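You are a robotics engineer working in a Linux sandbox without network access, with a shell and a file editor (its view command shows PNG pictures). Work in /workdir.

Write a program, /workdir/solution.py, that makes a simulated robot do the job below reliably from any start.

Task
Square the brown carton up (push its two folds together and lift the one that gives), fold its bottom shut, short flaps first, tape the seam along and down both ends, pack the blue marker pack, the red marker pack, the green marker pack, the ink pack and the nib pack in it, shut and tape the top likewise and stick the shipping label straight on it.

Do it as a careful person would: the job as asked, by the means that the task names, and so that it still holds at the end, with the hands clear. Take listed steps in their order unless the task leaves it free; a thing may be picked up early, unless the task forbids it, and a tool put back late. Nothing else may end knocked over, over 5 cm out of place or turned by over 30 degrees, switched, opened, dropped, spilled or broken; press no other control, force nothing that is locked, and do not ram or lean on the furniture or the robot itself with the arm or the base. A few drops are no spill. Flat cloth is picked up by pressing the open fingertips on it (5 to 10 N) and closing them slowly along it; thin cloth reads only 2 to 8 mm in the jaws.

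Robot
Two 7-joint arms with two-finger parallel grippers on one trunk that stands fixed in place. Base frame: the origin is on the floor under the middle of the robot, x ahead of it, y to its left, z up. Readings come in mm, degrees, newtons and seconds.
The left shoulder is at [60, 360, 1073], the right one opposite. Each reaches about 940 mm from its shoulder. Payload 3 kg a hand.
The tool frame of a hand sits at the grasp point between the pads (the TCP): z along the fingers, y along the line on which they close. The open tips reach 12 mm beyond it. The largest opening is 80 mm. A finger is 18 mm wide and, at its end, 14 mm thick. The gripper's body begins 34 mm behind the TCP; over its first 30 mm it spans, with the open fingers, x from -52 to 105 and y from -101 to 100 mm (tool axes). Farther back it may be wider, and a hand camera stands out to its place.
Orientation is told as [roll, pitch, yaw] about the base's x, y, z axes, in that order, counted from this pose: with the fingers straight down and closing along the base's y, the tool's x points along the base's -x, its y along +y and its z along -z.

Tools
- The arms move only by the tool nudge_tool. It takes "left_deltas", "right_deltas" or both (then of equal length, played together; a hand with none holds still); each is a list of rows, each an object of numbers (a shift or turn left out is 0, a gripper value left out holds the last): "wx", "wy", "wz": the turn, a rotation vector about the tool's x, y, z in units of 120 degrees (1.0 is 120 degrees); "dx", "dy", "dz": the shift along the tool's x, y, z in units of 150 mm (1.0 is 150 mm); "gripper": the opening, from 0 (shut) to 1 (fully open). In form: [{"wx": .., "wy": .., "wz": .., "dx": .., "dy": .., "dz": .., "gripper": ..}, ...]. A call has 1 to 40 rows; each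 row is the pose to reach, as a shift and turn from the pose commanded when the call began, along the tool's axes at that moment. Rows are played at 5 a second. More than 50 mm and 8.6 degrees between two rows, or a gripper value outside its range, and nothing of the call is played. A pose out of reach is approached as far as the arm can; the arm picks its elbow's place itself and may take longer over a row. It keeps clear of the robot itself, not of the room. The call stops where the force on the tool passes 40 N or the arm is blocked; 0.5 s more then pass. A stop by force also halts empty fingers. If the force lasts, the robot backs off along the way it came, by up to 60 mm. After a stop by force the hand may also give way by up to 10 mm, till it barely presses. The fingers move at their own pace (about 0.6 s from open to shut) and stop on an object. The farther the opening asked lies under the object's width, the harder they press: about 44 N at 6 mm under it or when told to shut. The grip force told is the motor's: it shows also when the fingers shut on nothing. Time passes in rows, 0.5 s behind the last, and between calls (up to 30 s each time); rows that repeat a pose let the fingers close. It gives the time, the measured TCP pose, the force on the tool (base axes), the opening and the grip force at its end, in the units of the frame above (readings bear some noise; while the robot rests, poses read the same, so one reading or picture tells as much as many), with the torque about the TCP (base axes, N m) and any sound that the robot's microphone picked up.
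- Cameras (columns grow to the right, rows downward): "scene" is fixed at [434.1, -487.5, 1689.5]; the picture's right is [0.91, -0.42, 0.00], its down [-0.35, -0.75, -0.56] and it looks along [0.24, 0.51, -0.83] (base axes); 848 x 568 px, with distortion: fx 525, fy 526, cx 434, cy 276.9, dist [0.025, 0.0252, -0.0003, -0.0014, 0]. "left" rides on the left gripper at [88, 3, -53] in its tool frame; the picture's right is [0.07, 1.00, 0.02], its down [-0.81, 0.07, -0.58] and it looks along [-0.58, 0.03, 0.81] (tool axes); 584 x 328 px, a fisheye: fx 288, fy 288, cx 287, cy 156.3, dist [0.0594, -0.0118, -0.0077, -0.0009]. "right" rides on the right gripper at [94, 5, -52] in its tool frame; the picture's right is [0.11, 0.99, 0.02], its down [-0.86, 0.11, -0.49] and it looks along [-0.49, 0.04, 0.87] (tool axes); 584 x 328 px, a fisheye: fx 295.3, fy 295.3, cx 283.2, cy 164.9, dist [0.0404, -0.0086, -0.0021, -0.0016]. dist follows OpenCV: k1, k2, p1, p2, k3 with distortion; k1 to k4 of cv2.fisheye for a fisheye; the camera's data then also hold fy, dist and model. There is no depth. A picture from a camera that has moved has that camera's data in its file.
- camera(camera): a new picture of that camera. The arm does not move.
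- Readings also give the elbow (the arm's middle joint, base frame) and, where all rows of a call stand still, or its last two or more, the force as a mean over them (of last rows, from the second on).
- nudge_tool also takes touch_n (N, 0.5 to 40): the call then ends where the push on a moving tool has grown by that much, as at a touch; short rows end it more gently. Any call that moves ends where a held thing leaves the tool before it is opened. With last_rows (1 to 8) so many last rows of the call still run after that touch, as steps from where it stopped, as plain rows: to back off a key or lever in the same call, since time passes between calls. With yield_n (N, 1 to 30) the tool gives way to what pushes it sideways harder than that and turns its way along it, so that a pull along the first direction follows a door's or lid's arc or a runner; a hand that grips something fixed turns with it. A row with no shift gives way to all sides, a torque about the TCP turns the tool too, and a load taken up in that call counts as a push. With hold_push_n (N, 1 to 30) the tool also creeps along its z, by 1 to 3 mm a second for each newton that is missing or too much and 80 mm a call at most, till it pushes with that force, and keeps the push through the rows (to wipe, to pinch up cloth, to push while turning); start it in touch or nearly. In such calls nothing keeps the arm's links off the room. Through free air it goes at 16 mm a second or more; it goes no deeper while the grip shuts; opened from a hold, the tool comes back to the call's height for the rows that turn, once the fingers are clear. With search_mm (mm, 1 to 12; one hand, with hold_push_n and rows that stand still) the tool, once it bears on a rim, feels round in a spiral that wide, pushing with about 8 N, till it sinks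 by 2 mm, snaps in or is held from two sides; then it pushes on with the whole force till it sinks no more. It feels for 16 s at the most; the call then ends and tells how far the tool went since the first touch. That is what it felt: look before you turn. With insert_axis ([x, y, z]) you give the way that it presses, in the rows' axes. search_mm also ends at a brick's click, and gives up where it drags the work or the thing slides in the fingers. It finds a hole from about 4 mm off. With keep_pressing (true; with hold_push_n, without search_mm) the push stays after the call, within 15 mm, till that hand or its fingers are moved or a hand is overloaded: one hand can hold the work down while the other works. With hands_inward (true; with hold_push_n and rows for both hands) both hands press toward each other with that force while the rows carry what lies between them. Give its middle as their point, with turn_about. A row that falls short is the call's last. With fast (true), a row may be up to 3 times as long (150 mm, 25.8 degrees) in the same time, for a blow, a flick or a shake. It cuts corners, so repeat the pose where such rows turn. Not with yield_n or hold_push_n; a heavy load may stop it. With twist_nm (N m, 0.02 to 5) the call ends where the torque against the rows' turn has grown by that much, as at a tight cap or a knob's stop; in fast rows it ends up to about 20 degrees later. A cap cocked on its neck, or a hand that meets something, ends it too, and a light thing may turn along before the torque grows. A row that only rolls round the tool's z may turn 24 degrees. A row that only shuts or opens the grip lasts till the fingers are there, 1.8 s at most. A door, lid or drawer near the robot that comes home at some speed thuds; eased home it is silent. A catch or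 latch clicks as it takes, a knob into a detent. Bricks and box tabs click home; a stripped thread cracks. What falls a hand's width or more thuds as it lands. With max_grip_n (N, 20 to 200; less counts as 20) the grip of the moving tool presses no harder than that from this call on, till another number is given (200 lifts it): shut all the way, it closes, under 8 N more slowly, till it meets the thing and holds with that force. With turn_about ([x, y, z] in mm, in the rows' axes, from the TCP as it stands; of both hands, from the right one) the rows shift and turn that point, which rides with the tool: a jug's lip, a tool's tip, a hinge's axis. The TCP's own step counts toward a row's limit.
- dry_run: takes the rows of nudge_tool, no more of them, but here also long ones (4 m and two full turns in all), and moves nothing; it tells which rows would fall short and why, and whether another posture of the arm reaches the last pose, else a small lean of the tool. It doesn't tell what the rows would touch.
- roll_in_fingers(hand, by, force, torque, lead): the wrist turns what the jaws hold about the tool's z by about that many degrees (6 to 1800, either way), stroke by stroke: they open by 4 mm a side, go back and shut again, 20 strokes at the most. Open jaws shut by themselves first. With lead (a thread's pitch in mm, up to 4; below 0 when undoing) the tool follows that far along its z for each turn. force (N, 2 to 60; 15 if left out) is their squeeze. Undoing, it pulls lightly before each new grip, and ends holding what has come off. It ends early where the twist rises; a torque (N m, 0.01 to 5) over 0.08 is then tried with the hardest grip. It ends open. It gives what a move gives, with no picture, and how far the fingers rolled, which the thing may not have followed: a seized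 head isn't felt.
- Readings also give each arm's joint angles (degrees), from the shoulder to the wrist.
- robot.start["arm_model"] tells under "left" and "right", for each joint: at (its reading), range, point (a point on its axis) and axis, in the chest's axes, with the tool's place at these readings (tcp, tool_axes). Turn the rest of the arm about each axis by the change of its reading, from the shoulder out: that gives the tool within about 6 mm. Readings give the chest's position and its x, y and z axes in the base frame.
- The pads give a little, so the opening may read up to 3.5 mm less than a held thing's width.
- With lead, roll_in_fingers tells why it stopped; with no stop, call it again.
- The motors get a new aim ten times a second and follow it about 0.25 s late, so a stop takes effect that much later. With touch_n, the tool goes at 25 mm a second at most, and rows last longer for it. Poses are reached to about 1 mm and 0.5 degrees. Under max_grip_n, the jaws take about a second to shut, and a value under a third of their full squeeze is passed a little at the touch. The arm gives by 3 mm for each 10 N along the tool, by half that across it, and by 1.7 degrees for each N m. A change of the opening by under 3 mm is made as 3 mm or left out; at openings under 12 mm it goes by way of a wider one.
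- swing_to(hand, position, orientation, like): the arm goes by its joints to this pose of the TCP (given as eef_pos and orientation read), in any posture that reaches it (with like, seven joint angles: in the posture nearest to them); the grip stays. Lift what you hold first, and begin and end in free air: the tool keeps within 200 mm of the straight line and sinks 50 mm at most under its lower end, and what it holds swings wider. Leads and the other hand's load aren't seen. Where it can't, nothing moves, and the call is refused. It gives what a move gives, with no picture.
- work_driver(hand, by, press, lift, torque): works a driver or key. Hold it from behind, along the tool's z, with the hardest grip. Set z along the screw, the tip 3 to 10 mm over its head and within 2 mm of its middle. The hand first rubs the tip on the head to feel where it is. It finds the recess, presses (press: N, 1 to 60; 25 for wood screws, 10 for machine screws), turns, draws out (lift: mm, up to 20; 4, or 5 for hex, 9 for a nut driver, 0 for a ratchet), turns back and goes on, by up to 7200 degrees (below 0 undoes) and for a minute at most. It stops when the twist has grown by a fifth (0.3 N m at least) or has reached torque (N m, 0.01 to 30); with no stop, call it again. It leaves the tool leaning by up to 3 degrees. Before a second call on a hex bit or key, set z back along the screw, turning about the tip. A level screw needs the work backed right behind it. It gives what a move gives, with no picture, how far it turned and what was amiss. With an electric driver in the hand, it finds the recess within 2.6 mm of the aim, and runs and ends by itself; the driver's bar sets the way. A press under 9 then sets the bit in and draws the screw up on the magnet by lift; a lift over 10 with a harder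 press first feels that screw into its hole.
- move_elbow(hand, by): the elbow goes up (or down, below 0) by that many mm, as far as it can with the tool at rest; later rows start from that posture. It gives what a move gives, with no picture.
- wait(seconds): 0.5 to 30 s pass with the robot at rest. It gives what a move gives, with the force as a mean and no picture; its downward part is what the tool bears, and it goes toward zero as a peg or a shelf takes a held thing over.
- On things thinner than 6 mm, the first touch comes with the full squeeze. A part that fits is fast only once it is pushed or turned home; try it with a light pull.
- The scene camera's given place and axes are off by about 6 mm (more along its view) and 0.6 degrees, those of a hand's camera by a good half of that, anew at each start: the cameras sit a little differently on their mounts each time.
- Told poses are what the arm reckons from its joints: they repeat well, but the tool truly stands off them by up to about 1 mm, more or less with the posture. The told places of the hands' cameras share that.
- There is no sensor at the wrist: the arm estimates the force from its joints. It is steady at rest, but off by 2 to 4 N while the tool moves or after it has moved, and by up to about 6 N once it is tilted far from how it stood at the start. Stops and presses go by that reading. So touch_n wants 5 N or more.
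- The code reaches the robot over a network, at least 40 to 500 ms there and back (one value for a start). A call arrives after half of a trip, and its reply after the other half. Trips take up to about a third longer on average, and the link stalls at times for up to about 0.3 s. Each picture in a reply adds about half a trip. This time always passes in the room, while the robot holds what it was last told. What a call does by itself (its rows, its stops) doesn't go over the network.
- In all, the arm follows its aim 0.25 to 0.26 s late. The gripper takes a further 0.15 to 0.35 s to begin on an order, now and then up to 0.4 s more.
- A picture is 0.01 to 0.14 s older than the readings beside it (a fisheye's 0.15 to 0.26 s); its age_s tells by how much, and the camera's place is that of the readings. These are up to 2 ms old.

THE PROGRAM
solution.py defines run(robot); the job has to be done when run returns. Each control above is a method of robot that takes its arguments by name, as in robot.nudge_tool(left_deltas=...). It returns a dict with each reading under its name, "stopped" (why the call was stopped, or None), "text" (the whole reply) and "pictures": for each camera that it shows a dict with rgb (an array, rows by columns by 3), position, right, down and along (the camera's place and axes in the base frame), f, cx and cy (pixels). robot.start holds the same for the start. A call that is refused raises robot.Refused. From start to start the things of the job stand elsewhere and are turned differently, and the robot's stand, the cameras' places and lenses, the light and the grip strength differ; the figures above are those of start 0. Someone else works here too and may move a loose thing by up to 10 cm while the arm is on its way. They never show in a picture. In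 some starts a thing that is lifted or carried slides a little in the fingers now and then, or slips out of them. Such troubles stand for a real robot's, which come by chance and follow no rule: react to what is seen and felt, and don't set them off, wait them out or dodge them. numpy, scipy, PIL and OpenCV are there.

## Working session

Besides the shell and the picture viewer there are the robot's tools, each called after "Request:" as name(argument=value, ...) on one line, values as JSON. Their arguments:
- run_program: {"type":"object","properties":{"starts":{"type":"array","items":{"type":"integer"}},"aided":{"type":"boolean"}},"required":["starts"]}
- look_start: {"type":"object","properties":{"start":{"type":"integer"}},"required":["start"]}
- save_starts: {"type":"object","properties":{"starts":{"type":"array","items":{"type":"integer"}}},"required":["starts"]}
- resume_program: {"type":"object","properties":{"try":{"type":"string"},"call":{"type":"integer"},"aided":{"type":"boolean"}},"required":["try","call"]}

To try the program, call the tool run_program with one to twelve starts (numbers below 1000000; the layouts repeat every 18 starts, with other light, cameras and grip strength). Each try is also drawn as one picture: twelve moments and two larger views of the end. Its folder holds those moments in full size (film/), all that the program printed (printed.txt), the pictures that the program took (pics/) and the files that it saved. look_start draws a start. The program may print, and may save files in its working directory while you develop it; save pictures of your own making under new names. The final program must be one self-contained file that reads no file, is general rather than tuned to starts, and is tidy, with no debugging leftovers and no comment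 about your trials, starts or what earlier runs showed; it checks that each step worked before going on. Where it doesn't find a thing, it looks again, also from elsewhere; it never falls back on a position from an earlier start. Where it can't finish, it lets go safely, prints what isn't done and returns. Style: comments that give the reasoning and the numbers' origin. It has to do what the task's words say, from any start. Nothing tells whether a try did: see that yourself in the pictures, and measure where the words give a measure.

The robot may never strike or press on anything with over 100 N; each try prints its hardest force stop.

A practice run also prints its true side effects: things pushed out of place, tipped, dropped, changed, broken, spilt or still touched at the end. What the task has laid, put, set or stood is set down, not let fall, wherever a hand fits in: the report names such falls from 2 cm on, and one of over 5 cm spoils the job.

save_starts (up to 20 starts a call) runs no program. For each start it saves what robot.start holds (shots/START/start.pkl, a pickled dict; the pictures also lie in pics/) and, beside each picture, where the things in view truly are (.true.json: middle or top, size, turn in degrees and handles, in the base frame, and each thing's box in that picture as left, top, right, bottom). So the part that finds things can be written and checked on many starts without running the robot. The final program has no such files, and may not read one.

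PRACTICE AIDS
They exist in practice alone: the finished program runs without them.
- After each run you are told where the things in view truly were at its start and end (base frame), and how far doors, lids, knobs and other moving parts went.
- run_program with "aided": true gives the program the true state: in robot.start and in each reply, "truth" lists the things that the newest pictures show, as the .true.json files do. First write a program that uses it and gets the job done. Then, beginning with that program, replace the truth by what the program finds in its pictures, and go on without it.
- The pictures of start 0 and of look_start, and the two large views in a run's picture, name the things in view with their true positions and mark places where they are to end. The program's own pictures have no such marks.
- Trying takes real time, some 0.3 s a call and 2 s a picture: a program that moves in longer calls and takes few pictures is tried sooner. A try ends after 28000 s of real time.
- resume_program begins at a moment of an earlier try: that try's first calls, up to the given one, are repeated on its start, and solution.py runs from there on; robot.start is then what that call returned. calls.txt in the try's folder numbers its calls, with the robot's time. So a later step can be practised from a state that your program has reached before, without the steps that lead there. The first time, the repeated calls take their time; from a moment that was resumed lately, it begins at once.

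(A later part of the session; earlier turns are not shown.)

View /workdir/tmp/a.png

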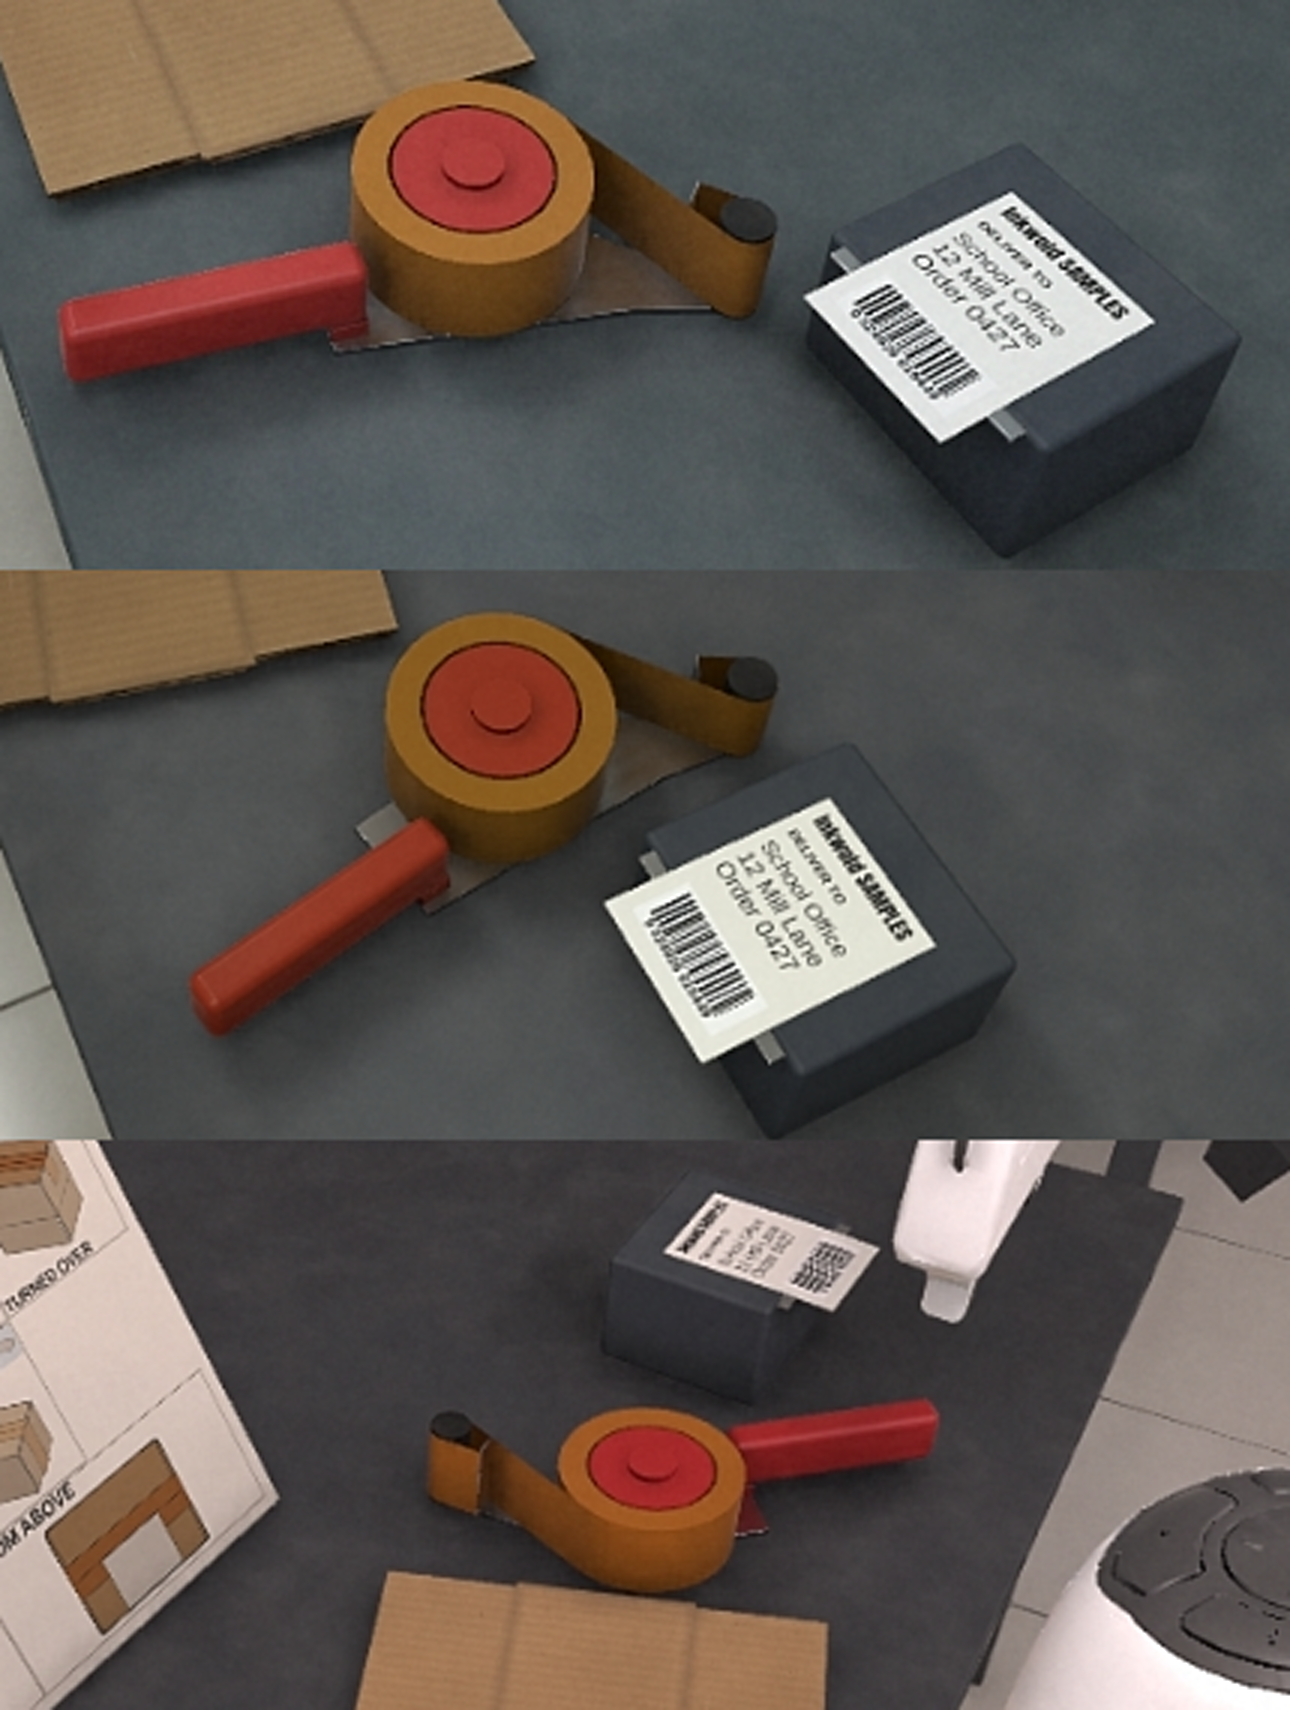

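View /workdir/tmp/b.png

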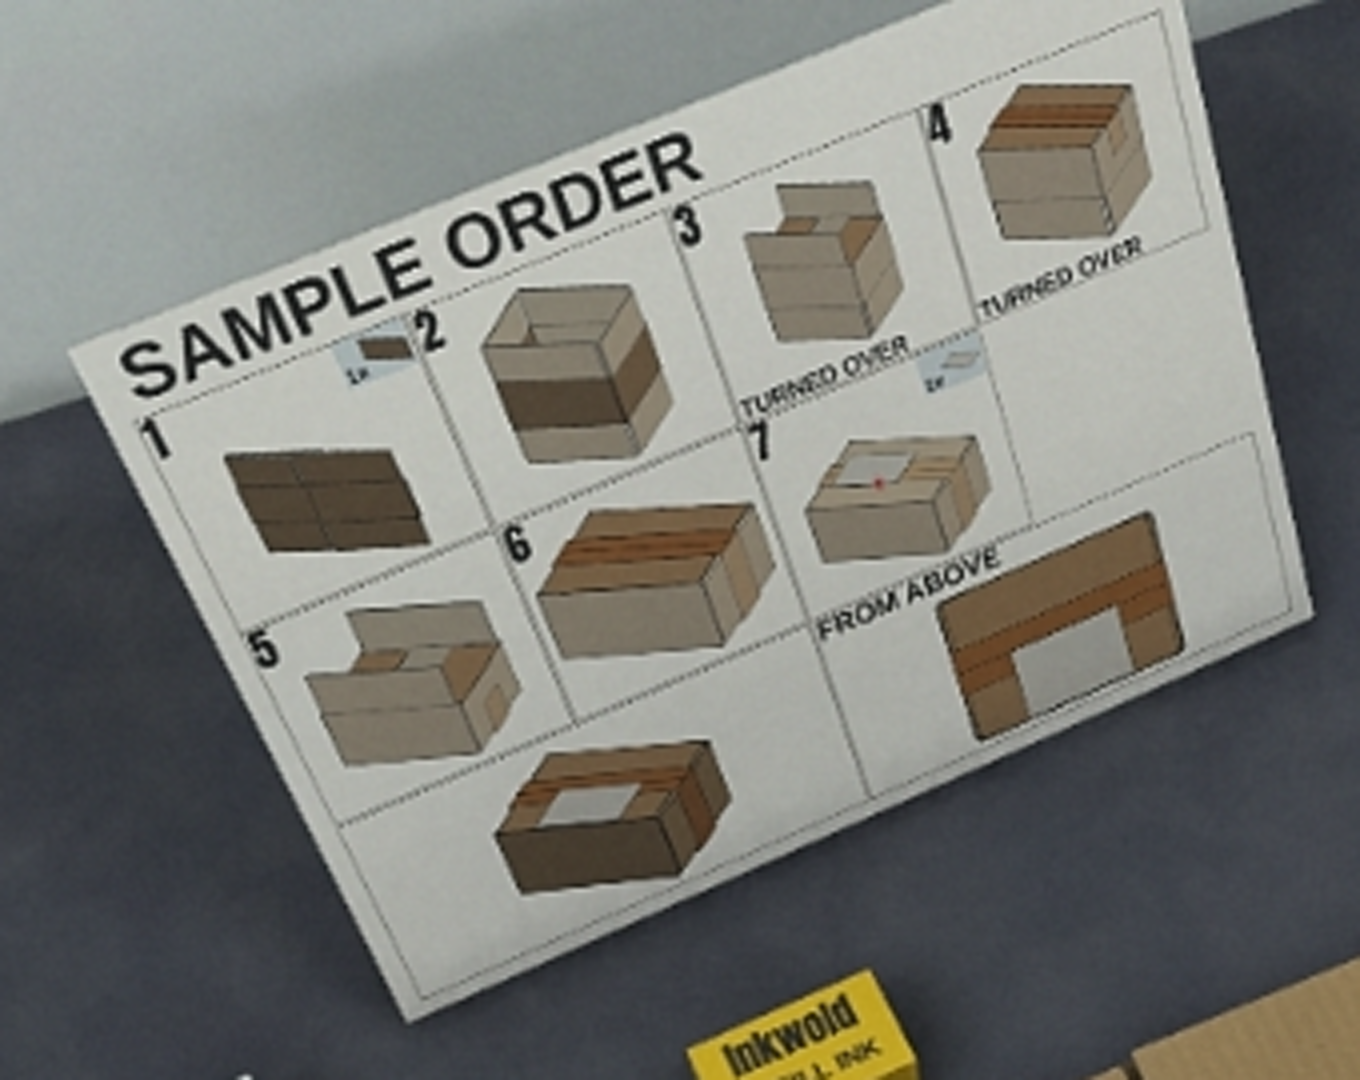

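```bash
mkdir -p /workdir/dev; cd /workdir
cat > dev/lib.py <<'E'
import json
import numpy as np
import cv2
from scipy.spatial.transform import Rotation as Rot, Slerp

R0 = np.diag([-1.0, 1.0, -1.0])
HANDS = ('left', 'right')
np.set_printoptions(precision=1, suppress=True, linewidth=160)


def rpy(roll=0.0, pitch=0.0, yaw=0.0):
    return Rot.from_euler('xyz', [roll, pitch, yaw], degrees=True).as_matrix() @ R0


def rot(axis, deg):
    a = {'x': [1, 0, 0], 'y': [0, 1, 0], 'z': [0, 0, 1]}[axis] if isinstance(axis, str) else axis
    a = np.array(a, float)
    return Rot.from_rotvec(a / np.linalg.norm(a) * np.radians(deg)).as_matrix()


def V(*a):
    return np.array(a, float)


def ang(Ra, Rb):
    return np.degrees(Rot.from_matrix(Ra.T @ Rb).magnitude())


class Bot:
    def __init__(self, robot):
        self.r = robot
        self.last = robot.start
        self.cmd = {h: self.pose(h) for h in HANDS}
        self.truth = {}
        self.n = 0
        self.note(robot.start)

    def note(self, rep):
        if 'left_eef_pos' in rep:
            self.last = rep
        tr = rep.get('truth')
        if tr:
            if isinstance(tr, dict):
                tr = tr.get('things', tr)
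            if isinstance(tr, dict):
                tr = [x for v in tr.values() for x in (v['things'] if isinstance(v, dict) else v)]
            self.fresh = tr
            for x in tr:
                self.truth[x['name']] = x
        return rep

    def pose(self, h):
        return V(*self.last[h + '_eef_pos']), rpy(*self.last[h + '_orientation'])

    def force(self, h):
        return V(*self.last[h + '_wrist_force'])

    def show(self, tag='', hands=HANDS):
        L = self.last
        s = f"[{self.n}] {tag} t={L['t']:.1f} stop={L['stopped']}"
        for h in hands:
            s += f"\n    {h[0]} p={L[h+'_eef_pos']} o={L[h+'_orientation']} err={self.pose(h)[0]-self.cmd[h][0]} F={L[h+'_wrist_force']} gap={L[h+'_finger_gap']} q={[round(a) for a in L[h+'_joint angles']]}"
        extra = [l for l in L['text'].split('\n') if not l.startswith(('left_', 'right_', 'chest', 't:'))]
        print(s, ' | '.join(extra)[:400])

    def cam(self, c):
        self.n += 1
        return self.note(self.r.camera(camera=c))['pictures'][c]

    def carton(self):
        out = []
        for x in self.fresh:
            if x['name'] == 'brown carton':
                out.append(f"body c={x['centre']} yaw={x['yaw']} tilt={x['tilt']}")
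            elif 'carton' in x['name'] and 'now' in x:
                out.append(x['name'][13:].replace(' flap', '').replace('bottom', 'B').replace('top', 'T') + f"={x['now']:.0f}")
        print('    TRUTH', ', '.join(sorted(set(out))))

    def play(self, rows, **kw):
        """rows: {hand: [(p, R, gap or None), ...]} absolute"""
        n = len(next(iter(rows.values())))
        for i in range(0, n, 40):
            args = dict(kw)
            for h, rs in rows.items():
                p0, Ra = self.cmd[h]
                out = []
                for p, R, g in rs[i:i + 40]:
                    d = Ra.T @ (p - p0) / 150
                    w = np.degrees(Rot.from_matrix(Ra.T @ R).as_rotvec()) / 120
                    row = dict(dx=d[0], dy=d[1], dz=d[2], wx=w[0], wy=w[1], wz=w[2])
                    if g is not None:
                        row['gripper'] = min(1, max(0, g / 80))
                    out.append({k: float(v) for k, v in row.items()})
                args[h + '_deltas'] = out
            self.n += 1
            rep = self.note(self.r.nudge_tool(**args))
            for h, rs in rows.items():
                self.cmd[h] = self.pose(h) if rep['stopped'] else rs[i:i + 40][-1][:2]
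            if rep['stopped']:
                break
        return rep

    def go(self, left=None, right=None, step=30.0, turn=7.0, hold=0, **kw):
        """each of left/right: (p, R[, gap]) or list of these, of equal length"""
        way = {h: (w if isinstance(w, list) else [w]) for h, w in (('left', left), ('right', right)) if w is not None}
        rows = {h: [] for h in way}
        cur = {h: self.cmd[h] for h in way}
        for k in range(len(next(iter(way.values())))):
            tgt = {}
            for h in way:
                w = way[h][k]
                tgt[h] = (cur[h][0] if w[0] is None else np.array(w[0], float), cur[h][1] if w[1] is None else w[1], w[2] if len(w) > 2 else None)
            n = max(1, int(np.ceil(max(max(np.linalg.norm(tgt[h][0] - cur[h][0]) / step, ang(tgt[h][1], cur[h][1]) / turn) for h in way))))
            for h in way:
                rv = Rot.from_matrix(cur[h][1].T @ tgt[h][1]).as_rotvec()
                for j in range(1, n + 1):
                    s = j / n
                    rows[h].append((cur[h][0] + s * (tgt[h][0] - cur[h][0]), cur[h][1] @ Rot.from_rotvec(rv * s).as_matrix(), tgt[h][2]))
                cur[h] = tgt[h][:2]
        for h in way:
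            rows[h] += [rows[h][-1]] * hold
        return self.play(rows, **kw)

    def grip(self, h, gap, **kw):
        return self.play({h: [self.cmd[h] + (gap,)] * 4}, **kw)

    def swing(self, h, p, R, like=None):
        o = Rot.from_matrix(R @ R0.T).as_euler('xyz', degrees=True)
        kw = {} if like is None else dict(like=[float(a) for a in like])
        self.n += 1
        rep = self.note(self.r.swing_to(hand=h, position=[float(a) for a in p], orientation=[float(a) for a in o], **kw))
        self.cmd[h] = self.pose(h) if rep['stopped'] else (np.array(p, float), R)
        return rep

    def wait(self, s):
        self.n += 1
        return self.note(self.r.wait(seconds=s))

E
cat > dev/mk.sh <<'E'
#!/bin/bash
cat /workdir/dev/lib.py "$@" > /workdir/solution.py
python3 -m py_compile /workdir/solution.py
E
chmod +x dev/mk.sh
cat > dev/exp1.py <<'E'
import time
def run(robot):
    b = Bot(robot)
    print(type(robot.start['truth']), str(robot.start['truth'])[:300])
    T = b.truth
    # look at the gun from close by
    g = V(*T['red tape gun']['centre'])
    t0=time.time()
    rep = b.go(left=(V(450, 400, 1050), rpy()), right=(g + V(20, 0, 200), rpy()))
    print(rep.keys(), rep['pictures'].keys(), time.time()-t0)
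    print(rep['text'])
    b.show('above gun')
    b.cam('right')
    print(time.time()-t0)
    b.go(right=(g + V(80, 0, 130), rpy(0, 28, 0)))
    b.cam('right'); b.show()
    b.go(right=(g + V(140, 0, 75), rpy(0, 10, 0)))
    b.cam('right'); b.show()
    b.go(right=(g + V(120, 20, 70), rpy(0, 0, -90)))
    b.cam('right'); b.show()
    b.go(right=(g + V(120, -40, 90), rpy(0, 28, -90)))
    b.cam('right'); b.show()
    b.cam('scene')
    print(time.time()-t0)
E
dev/mk.sh dev/exp1.py
```

```text
(no output)
```

Request:
run_program(starts=[15], aided=true)

```text
start 15: the program ran to its end; ended at 15 s after 11 calls; force stops 0; side effects: none; picture: runs/002_start15/film.png
truly, at the start (base frame, mm): brown carton middle [671.0, -29.0, 736.0], turned -89.0 degrees; marker pack middle [611.0, 265.0, 746.0], turned -92.0 degrees; brown carton inside top [627.0, -29.0, 813.0], turned -89.0 degrees; marker pack middle [695.0, 205.0, 746.0], turned -83.0 degrees; marker pack middle [767.0, 248.0, 746.0], turned -87.0 degrees; ink pack middle [890.0, 299.0, 756.0], turned -84.0 degrees; nib pack middle [872.0, 117.0, 756.0], turned -65.0 degrees; shipping label middle [733.0, -499.0, 810.0], turned -97.0 degrees; brown carton back wall middle [673.0, -179.0, 745.0], turned to 178.0 degrees (shut 90.0, open 0.0); brown carton back bottom flap middle [584.0, -180.0, 745.0], turned to 0.0 degrees (shut 90.0, open 0.0); brown carton right bottom flap middle [589.0, -215.0, 739.0], turned to -0.0 degrees (shut 90.0, open 0.0); brown carton back top flap middle [762.0, -177.0, 745.0], turned to 0.0 degrees (shut 90.0, open 0.0); red tape gun middle [667.0, -356.0, 764.0], turned 0.0 degrees; brown carton front bottom flap middle [583.0, -30.0, 736.0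], turned to 0.0 degrees (shut 90.0, open 0.0); brown carton left bottom flap middle [586.0, 5.0, 743.0], turned to 0.0 degrees (shut 90.0, open 0.0); brown carton left wall middle [671.0, 6.0, 743.0], turned to 2.0 degrees (shut 90.0, open 0.0)
truly, at the end (base frame, mm): brown carton middle [671.0, -29.0, 736.0], turned -89.0 degrees; marker pack middle [611.0, 265.0, 746.0], turned -92.0 degrees; brown carton inside top [627.0, -29.0, 813.0], turned -89.0 degrees; marker pack middle [695.0, 205.0, 746.0], turned -83.0 degrees; marker pack middle [767.0, 248.0, 746.0], turned -87.0 degrees; ink pack middle [890.0, 299.0, 756.0], turned -84.0 degrees; nib pack middle [872.0, 117.0, 756.0], turned -65.0 degrees; shipping label middle [733.0, -499.0, 810.0], turned -97.0 degrees; label feeder middle [759.0, -502.0, 772.0], turned -97.0 degrees; red tape gun middle [667.0, -356.0, 764.0], turned 0.0 degrees; brown carton right top flap middle [759.0, -213.0, 739.0], turned to -0.0 degrees (shut 90.0, open 0.0); brown carton back top flap middle [762.0, -177.0, 745.0], turned to 0.0 degrees (shut 90.0, open 0.0); brown carton back wall middle [673.0, -179.0, 745.0], turned to 178.0 degrees (shut 90.0, open 0.0); brown carton right bottom flap middle [589.0, -215.0, 739.0], turned to -0.0 degrees (shut 90.0, open 0.0); brown carton back bottom flap middle [584.0, -180.0, 745.0], turned to 0.0 degrees (shut 90.0, open 0.0); brown carton front top flap middle [760.0, -28.0, 736.0], turned to 0.0 degrees (shut 90.0, open 0.0)
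truly, parts that move: brown carton back wall turns from 90 (shut) to 0 (open) degrees: 178 at the start, 178 to 178 on the way, 178 at the end; brown carton back bottom flap turns from 90 (shut) to 0 (open) degrees: 0 at the start, 0 to 0 on the way, 0 at the end; brown carton right bottom flap turns from 90 (shut) to 0 (open) degrees: -0 at the start, -0 to -0 on the way, -0 at the end; brown carton back top flap turns from 90 (shut) to 0 (open) degrees: 0 at the start, 0 to 0 on the way, 0 at the end; brown carton front bottom flap turns from 90 (shut) to 0 (open) degrees: 0 at the start, 0 to 0 on the way, 0 at the end; brown carton left bottom flap turns from 90 (shut) to 0 (open) degrees: 0 at the start, 0 to 0 on the way, 0 at the end; brown carton left wall turns from 90 (shut) to 0 (open) degrees: 2 at the start, 2 to 2 on the way, 2 at the end; brown carton front top flap turns from 90 (shut) to 0 (open) degrees: 0 at the start, 0 to 0 on the way, 0 at the end
er_gap: 80.0
left_grip_force: 0.0
left_joint angles: [-30.1, -28.2, 23.3, 148.1, 12.4, 58.8, -15.9]
left_elbow: [4.9, 290.0, 1387.1]
right_eef_pos: [687.0, -355.4, 964.6]
right_orientation: [0.1, 0.0, 0.0]
right_wrist_force: [0.2, 0.4, -0.1]
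right_torque: [-0.16, 0.13, -0.03]
right_finger_gap: 80.0
right_grip_force: 0.0
right_joint angles: [0.7, 19.9, -0.4, 107.9, 0.3, 52.2, 0.2]
right_elbow: [245.0, -357.9, 1341.8]
left joints allow a turn about the tool's z of: [250.0, -170.0]
right joints allow a turn about the tool's z of: [150.0, -220.0]
chest position: [0.1, 0.4, 1073.1]
chest axes: [[1.0, 0.0, 0.0], [0.0, 1.0, -0.0002], [0.0, 0.0002, 1.0]]
[1] above gun t=2.7 stop=None
    l p=[450.3, 399.6, 1050.1] o=[0.2, 0.0, 0.0] err=[ 0.3 -0.4  0.1] F=[1.0, 2.2, 0.5] gap=80.0 q=[-30, -28, 23, 148, 12, 59, -16]
    r p=[687.0, -355.4, 964.6] o=[0.1, 0.0, 0.0] err=[0.  0.6 0.6] F=[0.2, 0.4, -0.1] gap=80.0 q=[1, 20, 0, 108, 0, 52, 0] left joints allow a turn about the tool's z of: [250.0, -170.0] | right joints allow a turn about the tool's z of: [150.0, -220.0]
2.028268337249756
[4]  t=5.3 stop=None
    l p=[450.2, 400.0, 1050.0] o=[0.0, 0.0, -0.1] err=[0.2 0.  0. ] F=[-0.1, 0.6, -0.7] gap=80.0 q=[-30, -28, 23, 148, 12, 59, -16]
    r p=[746.8, -355.7, 893.6] o=[0.2, 27.9, 0.1] err=[-0.2  0.3 -0.4] F=[1.3, -0.6, -1.6] gap=80.0 q=[0, 60, 0, 48, 0, 100, 0] right joints allow a turn about the tool's z of: [120.0, -220.0]
[6]  t=7.4 stop=None
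    l p=[450.0, 400.1, 1050.0] o=[0.0, 0.0, -0.1] err=[0.  0.1 0. ] F=[0.7, 0.7, 0.3] gap=80.0 q=[-30, -28, 23, 148, 12, 59, -16]
    r p=[807.1, -355.6, 839.2] o=[0.1, 10.1, 0.0] err=[0.1 0.4 0.2] F=[0.9, -1.4, -0.7] gap=80.0 q=[0, 61, 0, 56, 0, 74, 0] right joints allow a turn about the tool's z of: [130.0, -220.0]
[8]  t=11.4 stop=None
    l p=[450.1, 399.9, 1050.1] o=[0.0, 0.0, -0.1] err=[ 0.1 -0.1  0.1] F=[-0.2, 1.9, -0.1] gap=80.0 q=[-30, -28, 23, 148, 12, 59, -16]
    r p=[787.2, -336.5, 834.6] o=[0.0, 0.0, -90.4] err=[ 0.2 -0.5  0.6] F=[-1.2, -1.0, -0.6] gap=80.0 q=[14, 50, -16, 81, 15, 52, 84] right joints allow a turn about the tool's z of: [40.0, -320.0]
[10]  t=13.9 stop=None
    l p=[450.3, 399.4, 1050.1] o=[0.0, 0.0, -0.1] err=[ 0.3 -0.6  0.1] F=[0.2, 2.3, -1.1] gap=80.0 q=[-30, -28, 23, 148, 12, 59, -16]
    r p=[787.2, -395.6, 854.5] o=[0.1, 28.0, -90.0] err=[0.2 0.4 0.5] F=[1.0, -1.0, -0.8] gap=80.0 q=[-7, 50, -2, 76, 33, 63, 64] right joints allow a turn about the tool's z of: [60.0, -300.0]
10.146863460540771
```

```bash
cd /workdir; ls -R runs | head -60; head -c 1500 runs/002_start15/printed.txt; cat runs/002_start15/calls.txt | cut -c1-200; cat > dev/mont.py <<'E'
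import sys, cv2, numpy as np, glob
# usage: mont.py out cols scale files...
out, cols, sc = sys.argv[1], int(sys.argv[2]), float(sys.argv[3])
ims=[]
for f in sys.argv[4:]:
    crop=None
    if '@' in f:
        f,c=f.split('@'); crop=[int(a) for a in c.split(',')]
    for g in sorted(glob.glob(f)):
        im=cv2.imread(g)
        if crop: im=im[crop[1]:crop[3],crop[0]:crop[2]]
        im=cv2.resize(im,None,fx=sc,fy=sc,interpolation=cv2.INTER_CUBIC if sc>1 else cv2.INTER_AREA)
        cv2.putText(im,g.split('/')[-1][:-4],(5,15),0,0.5,(0,255,255),1)
        ims.append(im)
h=max(i.shape[0] for i in ims); w=max(i.shape[1] for i in ims)
rows=(len(ims)+cols-1)//cols
M=np.zeros((rows*h,cols*w,3),np.uint8)
for k,i in enumerate(ims): M[k//cols*h:k//cols*h+i.shape[0],k%cols*w:k%cols*w+i.shape[1]]=i
cv2.imwrite(out,M); print(M.shape,len(ims))
E
python3 dev/mont.py tmp/a.png 2 1.4 'runs/002_start15/pics/0*[1-9]_right.png'
```

```text
runs:
002_start15

runs/002_start15:
calls.txt
film
film.png
pics
printed.txt
solution.py

runs/002_start15/film:
00_0s.png
01_0s.png
02_5s.png
03_5s.png
04_5s.png
05_11s.png
06_11s.png
07_15s.png
08_15s.png
09_15s.png
10_15s.png
11_15s.png

runs/002_start15/pics:
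000_left.json
000_left.png
000_right.json
000_right.png
000_scene.json
000_scene.png
002_right.json
002_right.png
005_right.json
005_right.png
007_right.json
007_right.png
010_right.json
010_right.png
012_right.json
012_right.png
013_scene.json
013_scene.png
<class 'list'> [{'name': 'brown carton', 'centre': [671.0, -29.0, 736.0], 'size': [220.0, 101.0, 4.0], 'yaw': -89.0, 'tilt': 0, 'foot_top_z': [735.0, 738.0]}, {'name': 'marker pack', 'centre': [611.0, 265.0, 746.0], 'size': [158.0, 55.0, 23.0], 'yaw': -92.0, 'tilt': 0, 'foot_top_z': [735.0, 758.0]}, {'name': 'brow
dict_keys(['stopped', 'text', 't', 'left_eef_pos', 'left_orientation', 'left_wrist_force', 'left_torque', 'left_finger_gap', 'left_grip_force', 'left_joint angles', 'left_elbow', 'right_eef_pos', 'right_orientation', 'right_wrist_force', 'right_torque', 'right_finger_gap', 'right_grip_force', 'right_joint angles', 'right_elbow', "left joints allow a turn about the tool's z of", "right joints allow a turn about the tool's z of", 'chest position', 'chest axes', 'truth', 'pictures']) dict_keys([]) 1.092682123184204
t: 2.7
left_eef_pos: [450.3, 399.6, 1050.1]
left_orientation: [0.2, 0.0, 0.0]
left_wrist_force: [1.0, 2.2, 0.5]
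left_torque: [-0.2, 0.03, -0.26]
left_finger_gap: 80.0
left_grip_force: 0.0
left_joint angles: [-30.1, -28.2, 23.3, 148.1, 12.4, 58.8, -15.9]
left_elbow: [4.9, 290.0, 1387.1]
right_eef_pos: [687.0, -355.4, 964.6]
right_orientation: [0.1, 0.0, 0.0]
right_wrist_force: [0.2, 0.4, -0.1]
right_torque: [-0.16, 0.13, -0.03]
right_finger_gap: 80.0
right_grip_force: 0.0
right_joint angles: [0.7, 19.9, -0.4, 107.9, 0.3, 52.2, 0.2]
right_elbow: [245.0, -357.9, 1341.8]
left joints allow a turn about the tool's z of: [250.0, -170.0]
right joints allow a turn ab1 2.7 s nudge_tool
2 3.1 s camera
3 5.3 s nudge_tool
4 5.7 s camera
5 7.4 s nudge_tool
6 7.8 s camera
7 11.4 s nudge_tool
8 11.9 s camera
9 13.9 s nudge_tool
10 14.3 s camera
11 14.8 s camera
(918, 1636, 3) 4
```

View /workdir/tmp/a.png

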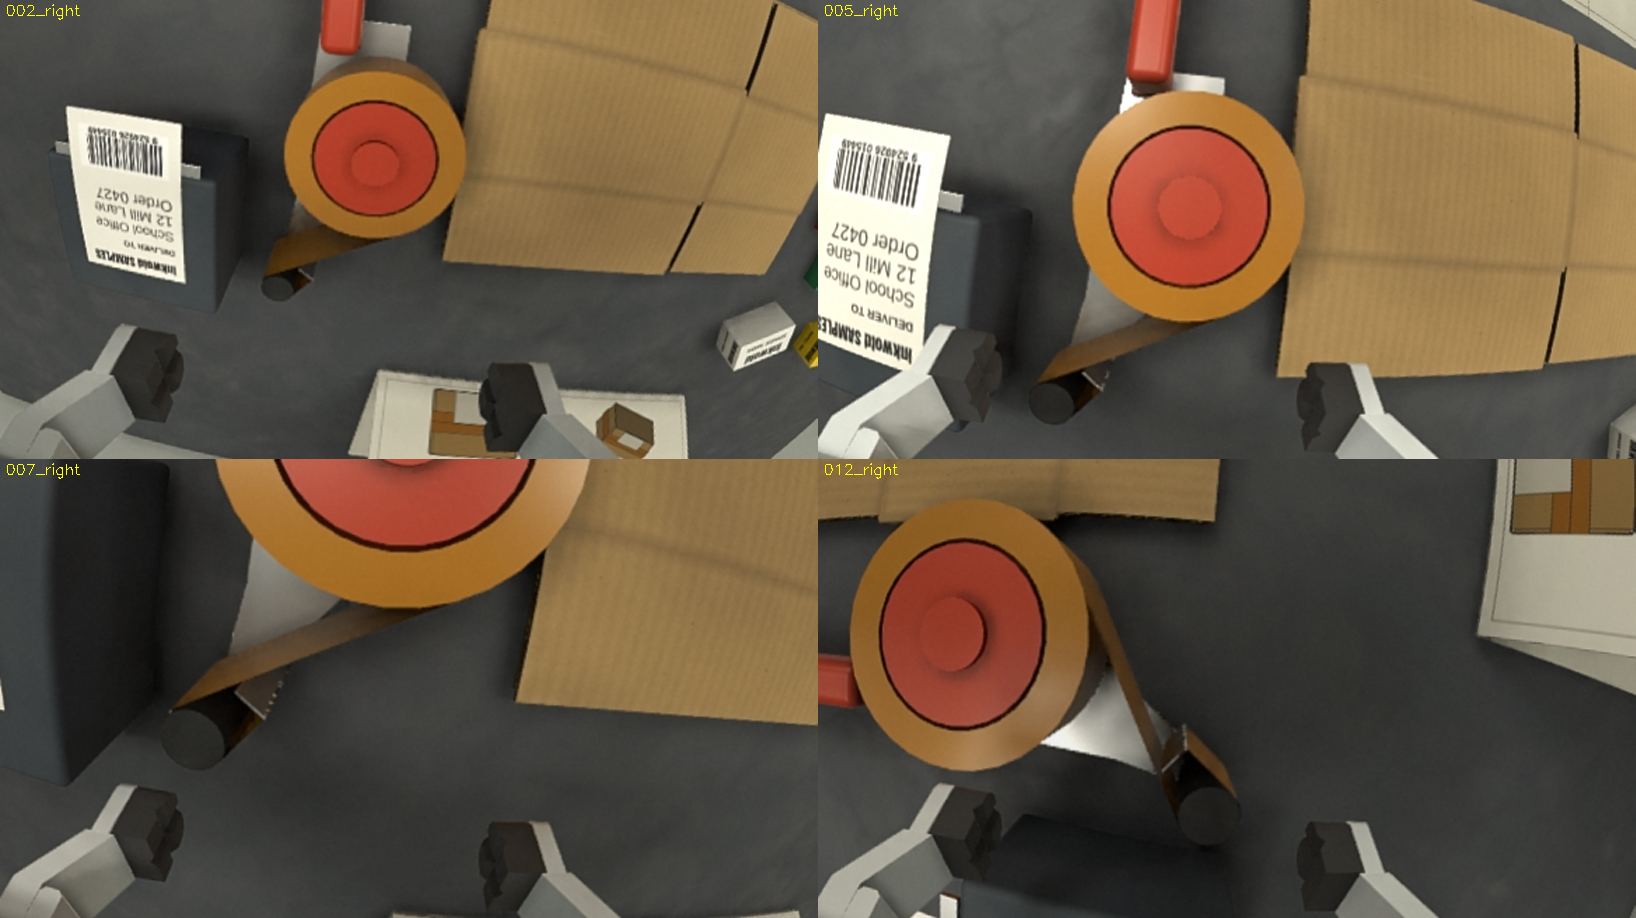

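```bash
cd /workdir; cat > dev/exp2.py <<'E'
def run(robot):
    b = Bot(robot)
    c = robot.start['pictures']['scene']
    p = c['position'] + 520*c['along'] + 90*c['down']
    b.go(left=(V(400, 450, 1050), rpy()))
    out=[]
    for k,(x,y,z) in enumerate([(-c['right'], c['along'], c['down']), (-c['along'], -c['right'], c['down']),(c['along'], c['right'], c['down'])]):
        R = Rot.from_matrix(np.column_stack([x,y,z])).as_matrix()
        try:
            b.swing('right', p, R)
        except robot.Refused as e:
            print('refused', e); continue
        if k==2: b.grip('right',0)
        b.cam('scene')
        out.append([a.tolist() for a in b.pose('right')])
    json.dump(out, open('poses.json','w'))
E
dev/mk.sh dev/exp2.py
```

```text
(no output)
```

Request:
run_program(starts=[6])

```text
start 6: the program ran to its end; ended at 16 s after 8 calls; force stops 0; side effects: none; picture: runs/003_start6/film.png
truly, at the start (base frame, mm): brown carton middle [697.0, 68.0, 746.0], turned -93.0 degrees; marker pack middle [612.0, 304.0, 755.0], turned -94.0 degrees; brown carton inside top [652.0, 70.0, 822.0], turned -93.0 degrees; marker pack middle [799.0, 295.0, 755.0], turned -76.0 degrees; marker pack middle [705.0, 258.0, 755.0], turned -105.0 degrees; ink pack middle [911.0, 237.0, 764.0], turned -113.0 degrees; nib pack middle [862.0, 393.0, 764.0], turned -84.0 degrees; shipping label middle [869.0, -442.0, 819.0], turned -85.0 degrees; brown carton back bottom flap middle [601.0, -78.0, 755.0], turned to 0.0 degrees (shut 90.0, open 0.0); brown carton right bottom flap middle [603.0, -113.0, 748.0], turned to -0.0 degrees (shut 90.0, open 0.0); brown carton front bottom flap middle [608.0, 72.0, 746.0], turned to 0.0 degrees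 (shut 90.0, open 0.0); brown carton back wall middle [690.0, -82.0, 755.0], turned to 178.0 degrees (shut 90.0, open 0.0); brown carton right wall middle [688.0, -117.0, 748.0], turned to 2.0 degrees (shut 90.0, open 0.0); brown carton left bottom flap middle [613.0, 107.0, 752.0], turned to 0.0 degrees (shut 90.0, open 0.0); brown carton left wall middle [698.0, 103.0, 752.0], turned to 2.0 degrees (shut 90.0, open 0.0); brown carton back top flap middle [779.0, -86.0, 755.0], turned to 0.0 degrees (shut 90.0, open 0.0)
truly, at the end (base frame, mm): brown carton middle [697.0, 68.0, 746.0], turned -93.0 degrees; marker pack middle [612.0, 304.0, 755.0], turned -94.0 degrees; brown carton inside top [652.0, 70.0, 822.0], turned -93.0 degrees; marker pack middle [799.0, 295.0, 755.0], turned -76.0 degrees; marker pack middle [705.0, 258.0, 755.0], turned -105.0 degrees; ink pack middle [911.0, 237.0, 764.0], turned -113.0 degrees; nib pack middle [862.0, 393.0, 764.0], turned -84.0 degrees; shipping label middle [869.0, -442.0, 819.0], turned -85.0 degrees; red tape gun middle [691.0, -283.0, 773.0], turned -8.0 degrees; label feeder middle [895.0, -440.0, 781.0], turned -85.0 degrees; brown carton right bottom flap middle [603.0, -113.0, 748.0], turned to -0.0 degrees (shut 90.0, open 0.0)
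truly, parts that move: brown carton back bottom flap turns from 90 (shut) to 0 (open) degrees: 0 at the start, 0 to 0 on the way, 0 at the end; brown carton right bottom flap turns from 90 (shut) to 0 (open) degrees: -0 at the start, -0 to -0 on the way, -0 at the end; brown carton front bottom flap turns from 90 (shut) to 0 (open) degrees: 0 at the start, 0 to 0 on the way, 0 at the end; brown carton back wall turns from 90 (shut) to 0 (open) degrees: 178 at the start, 178 to 178 on the way, 178 at the end; brown carton right wall turns from 90 (shut) to 0 (open) degrees: 2 at the start, 2 to 2 on the way, 2 at the end; brown carton left bottom flap turns from 90 (shut) to 0 (open) degrees: 0 at the start, 0 to 0 on the way, 0 at the end; brown carton left wall turns from 90 (shut) to 0 (open) degrees: 2 at the start, 2 to 2 on the way, 2 at the end; brown carton back top flap turns from 90 (shut) to 0 (open) degrees: 0 at the start, 0 to 0 on the way, 0 at the end
```

```bash
cd /workdir; cat runs/003_start6/printed.txt; cat >> dev/lib.py <<'E'

def project(c, P):
    P = np.asarray(P, float)
    q = (P - np.asarray(c['position'])) @ np.array([c['right'], c['down'], c['along']]).T
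    d = np.asarray(c['dist'], float)
    if c['model'] == 'fisheye':
        r = np.hypot(q[..., 0], q[..., 1]) + 1e-9
        t = np.arctan2(r, q[..., 2])
        td = t * (1 + d[0] * t**2 + d[1] * t**4 + d[2] * t**6 + d[3] * t**8)
        x, y = q[..., 0] / r * td, q[..., 1] / r * td
    else:
        a, b = q[..., 0] / q[..., 2], q[..., 1] / q[..., 2]
        r2 = a * a + b * b
        k = 1 + d[0] * r2 + d[1] * r2**2 + d[4] * r2**3
        x = a * k + 2 * d[2] * a * b + d[3] * (r2 + 2 * a * a)
        y = b * k + d[2] * (r2 + 2 * b * b) + 2 * d[3] * a * b
    return np.stack([c['f'] * x + c['cx'], c['fy'] * y + c['cy']], -1)


def rays(c, uv):
    uv = np.asarray(uv, float).reshape(-1, 1, 2)
    K = np.array([[c['f'], 0, c['cx']], [0, c['fy'], c['cy']], [0, 0, 1]])
    d = np.asarray(c['dist'], float)
    xy = (cv2.fisheye.undistortPoints(uv, K, d) if c['model'] == 'fisheye' else cv2.undistortPoints(uv, K, d)).reshape(-1, 2)
    v = np.c_[xy, np.ones(len(xy))] @ np.array([c['right'], c['down'], c['along']])
    return v / np.linalg.norm(v, axis=1, keepdims=True)


def on_z(c, uv, z):
    v = rays(c, uv)
    o = np.asarray(c['position'])
    return o + v * ((z - o[2]) / v[:, 2:3])

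E
cat > dev/tools.py <<'E'
import sys; sys.path.insert(0,'/workdir/dev')
from lib import *
import glob
def load(f):
    c=json.load(open(f[:-4]+'.json')); c['rgb']=cv2.imread(f)[...,::-1].copy()
    for k in ('position','right','down','along','dist'): c[k]=np.array(c[k])
    return c
def ortho(c,o,u,v,ur,vr,s=3,grid=20):
    """plane through o, image right=u, image down=v"""
    U,W=np.meshgrid(np.arange(ur[0],ur[1],1/s),np.arange(vr[0],vr[1],1/s))
    uv=project(c,np.array(o)+U[...,None]*np.array(u)+W[...,None]*np.array(v)).astype(np.float32)
    im=cv2.remap(c['rgb'][...,::-1].copy(),uv[...,0],uv[...,1],cv2.INTER_CUBIC)
    ov=im.copy()
    if grid:
      for a in range(int(np.ceil(ur[0]/grid))*grid,ur[1],grid):
        x=int((a-ur[0])*s); cv2.line(ov,(x,0),(x,im.shape[0]),(0,255,0) if a else (0,0,255),1)
      for a in range(int(np.ceil(vr[0]/grid))*grid,vr[1],grid):
        y=int((a-vr[0])*s); cv2.line(ov,(0,y),(im.shape[1],y),(0,255,0) if a else (0,0,255),1)
      im=cv2.addWeighted(im,.7,ov,.3,0)
      for a in range(int(np.ceil(ur[0]/grid))*grid,ur[1],grid): cv2.putText(im,str(a),(int((a-ur[0])*s)+1,10),0,.35,(0,255,255),1)
      for a in range(int(np.ceil(vr[0]/grid))*grid,vr[1],grid): cv2.putText(im,str(a),(0,int((a-vr[0])*s)-1),0,.35,(0,255,255),1)
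    return im
def hcat(ims):
    h=max(i.shape[0] for i in ims)
    return np.hstack([np.pad(i,((0,h-i.shape[0]),(0,0),(0,0))) for i in ims])
def vcat(ims):
    w=max(i.shape[1] for i in ims)
    return np.vstack([np.pad(i,((0,0),(0,w-i.shape[1]),(0,0))) for i in ims])
E
cat > tmp/t.py <<'E'
import sys; sys.path.insert(0,'/workdir/dev')
from tools import *
P=json.load(open('runs/003_start6/poses.json'))
fs=sorted(glob.glob('runs/003_start6/pics/*scene.png'))[1:]
ims=[]
for k,(f,(p,R)) in enumerate(zip(fs,P)):
    c=load(f); R=np.array(R)
    ims.append(ortho(c,p,R[:,0] if k==0 else R[:,1],R[:,2],(-90,130) if k==0 else (-120,120),(-200,30),2.6))
cv2.imwrite('tmp/a.png',hcat(ims))
E
python3 tmp/t.py
```

```text
(no output)
```

View /workdir/tmp/a.png

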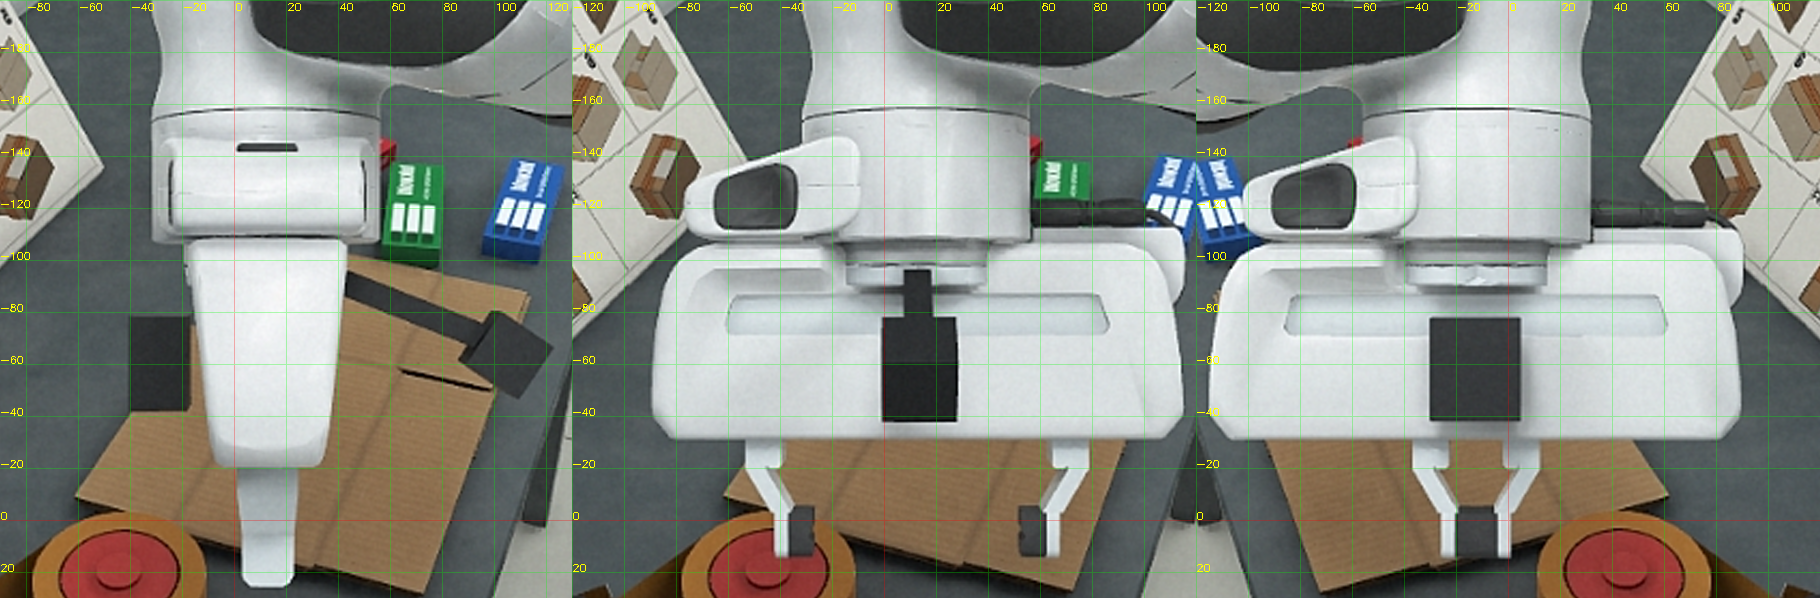

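```bash
cd /workdir
cat > dev/exp3.py <<'E'
def tipped(R, tip, off=(0,0,12)):
    return tip - R @ np.array(off, float)
def run(robot):
    b = Bot(robot)
    c = b.truth['brown carton']
    z0 = c['foot_top_z'][0]
    yaw = c['yaw'] + 90
    Rz = rot('z', yaw)
    O = V(c['centre'][0], c['centre'][1], z0)
    W = lambda x, y, z: O + Rz @ V(x, y, z)
    # camera outward
    RL = Rz @ rot('x', -25) @ rpy(0, 0, -90)
    RR = Rz @ rot('x', 15) @ rpy(0, 0, 90)
    print(RL[:,0], RL[:,2], RR[:,0], RR[:,2])
    offL = (-9, 0, 12)
    PL = lambda y, z: tipped(RL, W(0, y, z), offL)
    PR = lambda y, z: tipped(RR, W(0, y, z), offL)
    b.go(left=(PL(120, 120), RL, 0), right=(PR(-272, 120), RR, 0))
    b.go(left=(PL(120, 10), RL), right=(PR(-272, 6), RR), step=15)
    b.show('down'); b.carton()
    b.cam('scene'); b.carton()
    b.go(left=(PL(112, 10), RL), right=(PR(-264, 6), RR), step=3)
    b.show('touch'); b.carton()
    for a0, a1 in ((2, 10), (10, 30), (30, 60), (60,75)):
        b.go(right=[(PR(-110 - 147*np.cos(np.radians(a)), 1 + 147*np.sin(np.radians(a))), RR) for a in np.arange(a0, a1+1, 2)], step=10)
        b.show(f'arc {a1}'); b.carton()
    b.cam('scene'); b.carton()
    b.go(right=(PR(-220, 160), RR), step=10)
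    b.show('released'); b.carton()
    b.wait(5); b.carton()
    b.cam('scene'); b.carton()
E
dev/mk.sh dev/exp3.py
```

```text
(no output)
```

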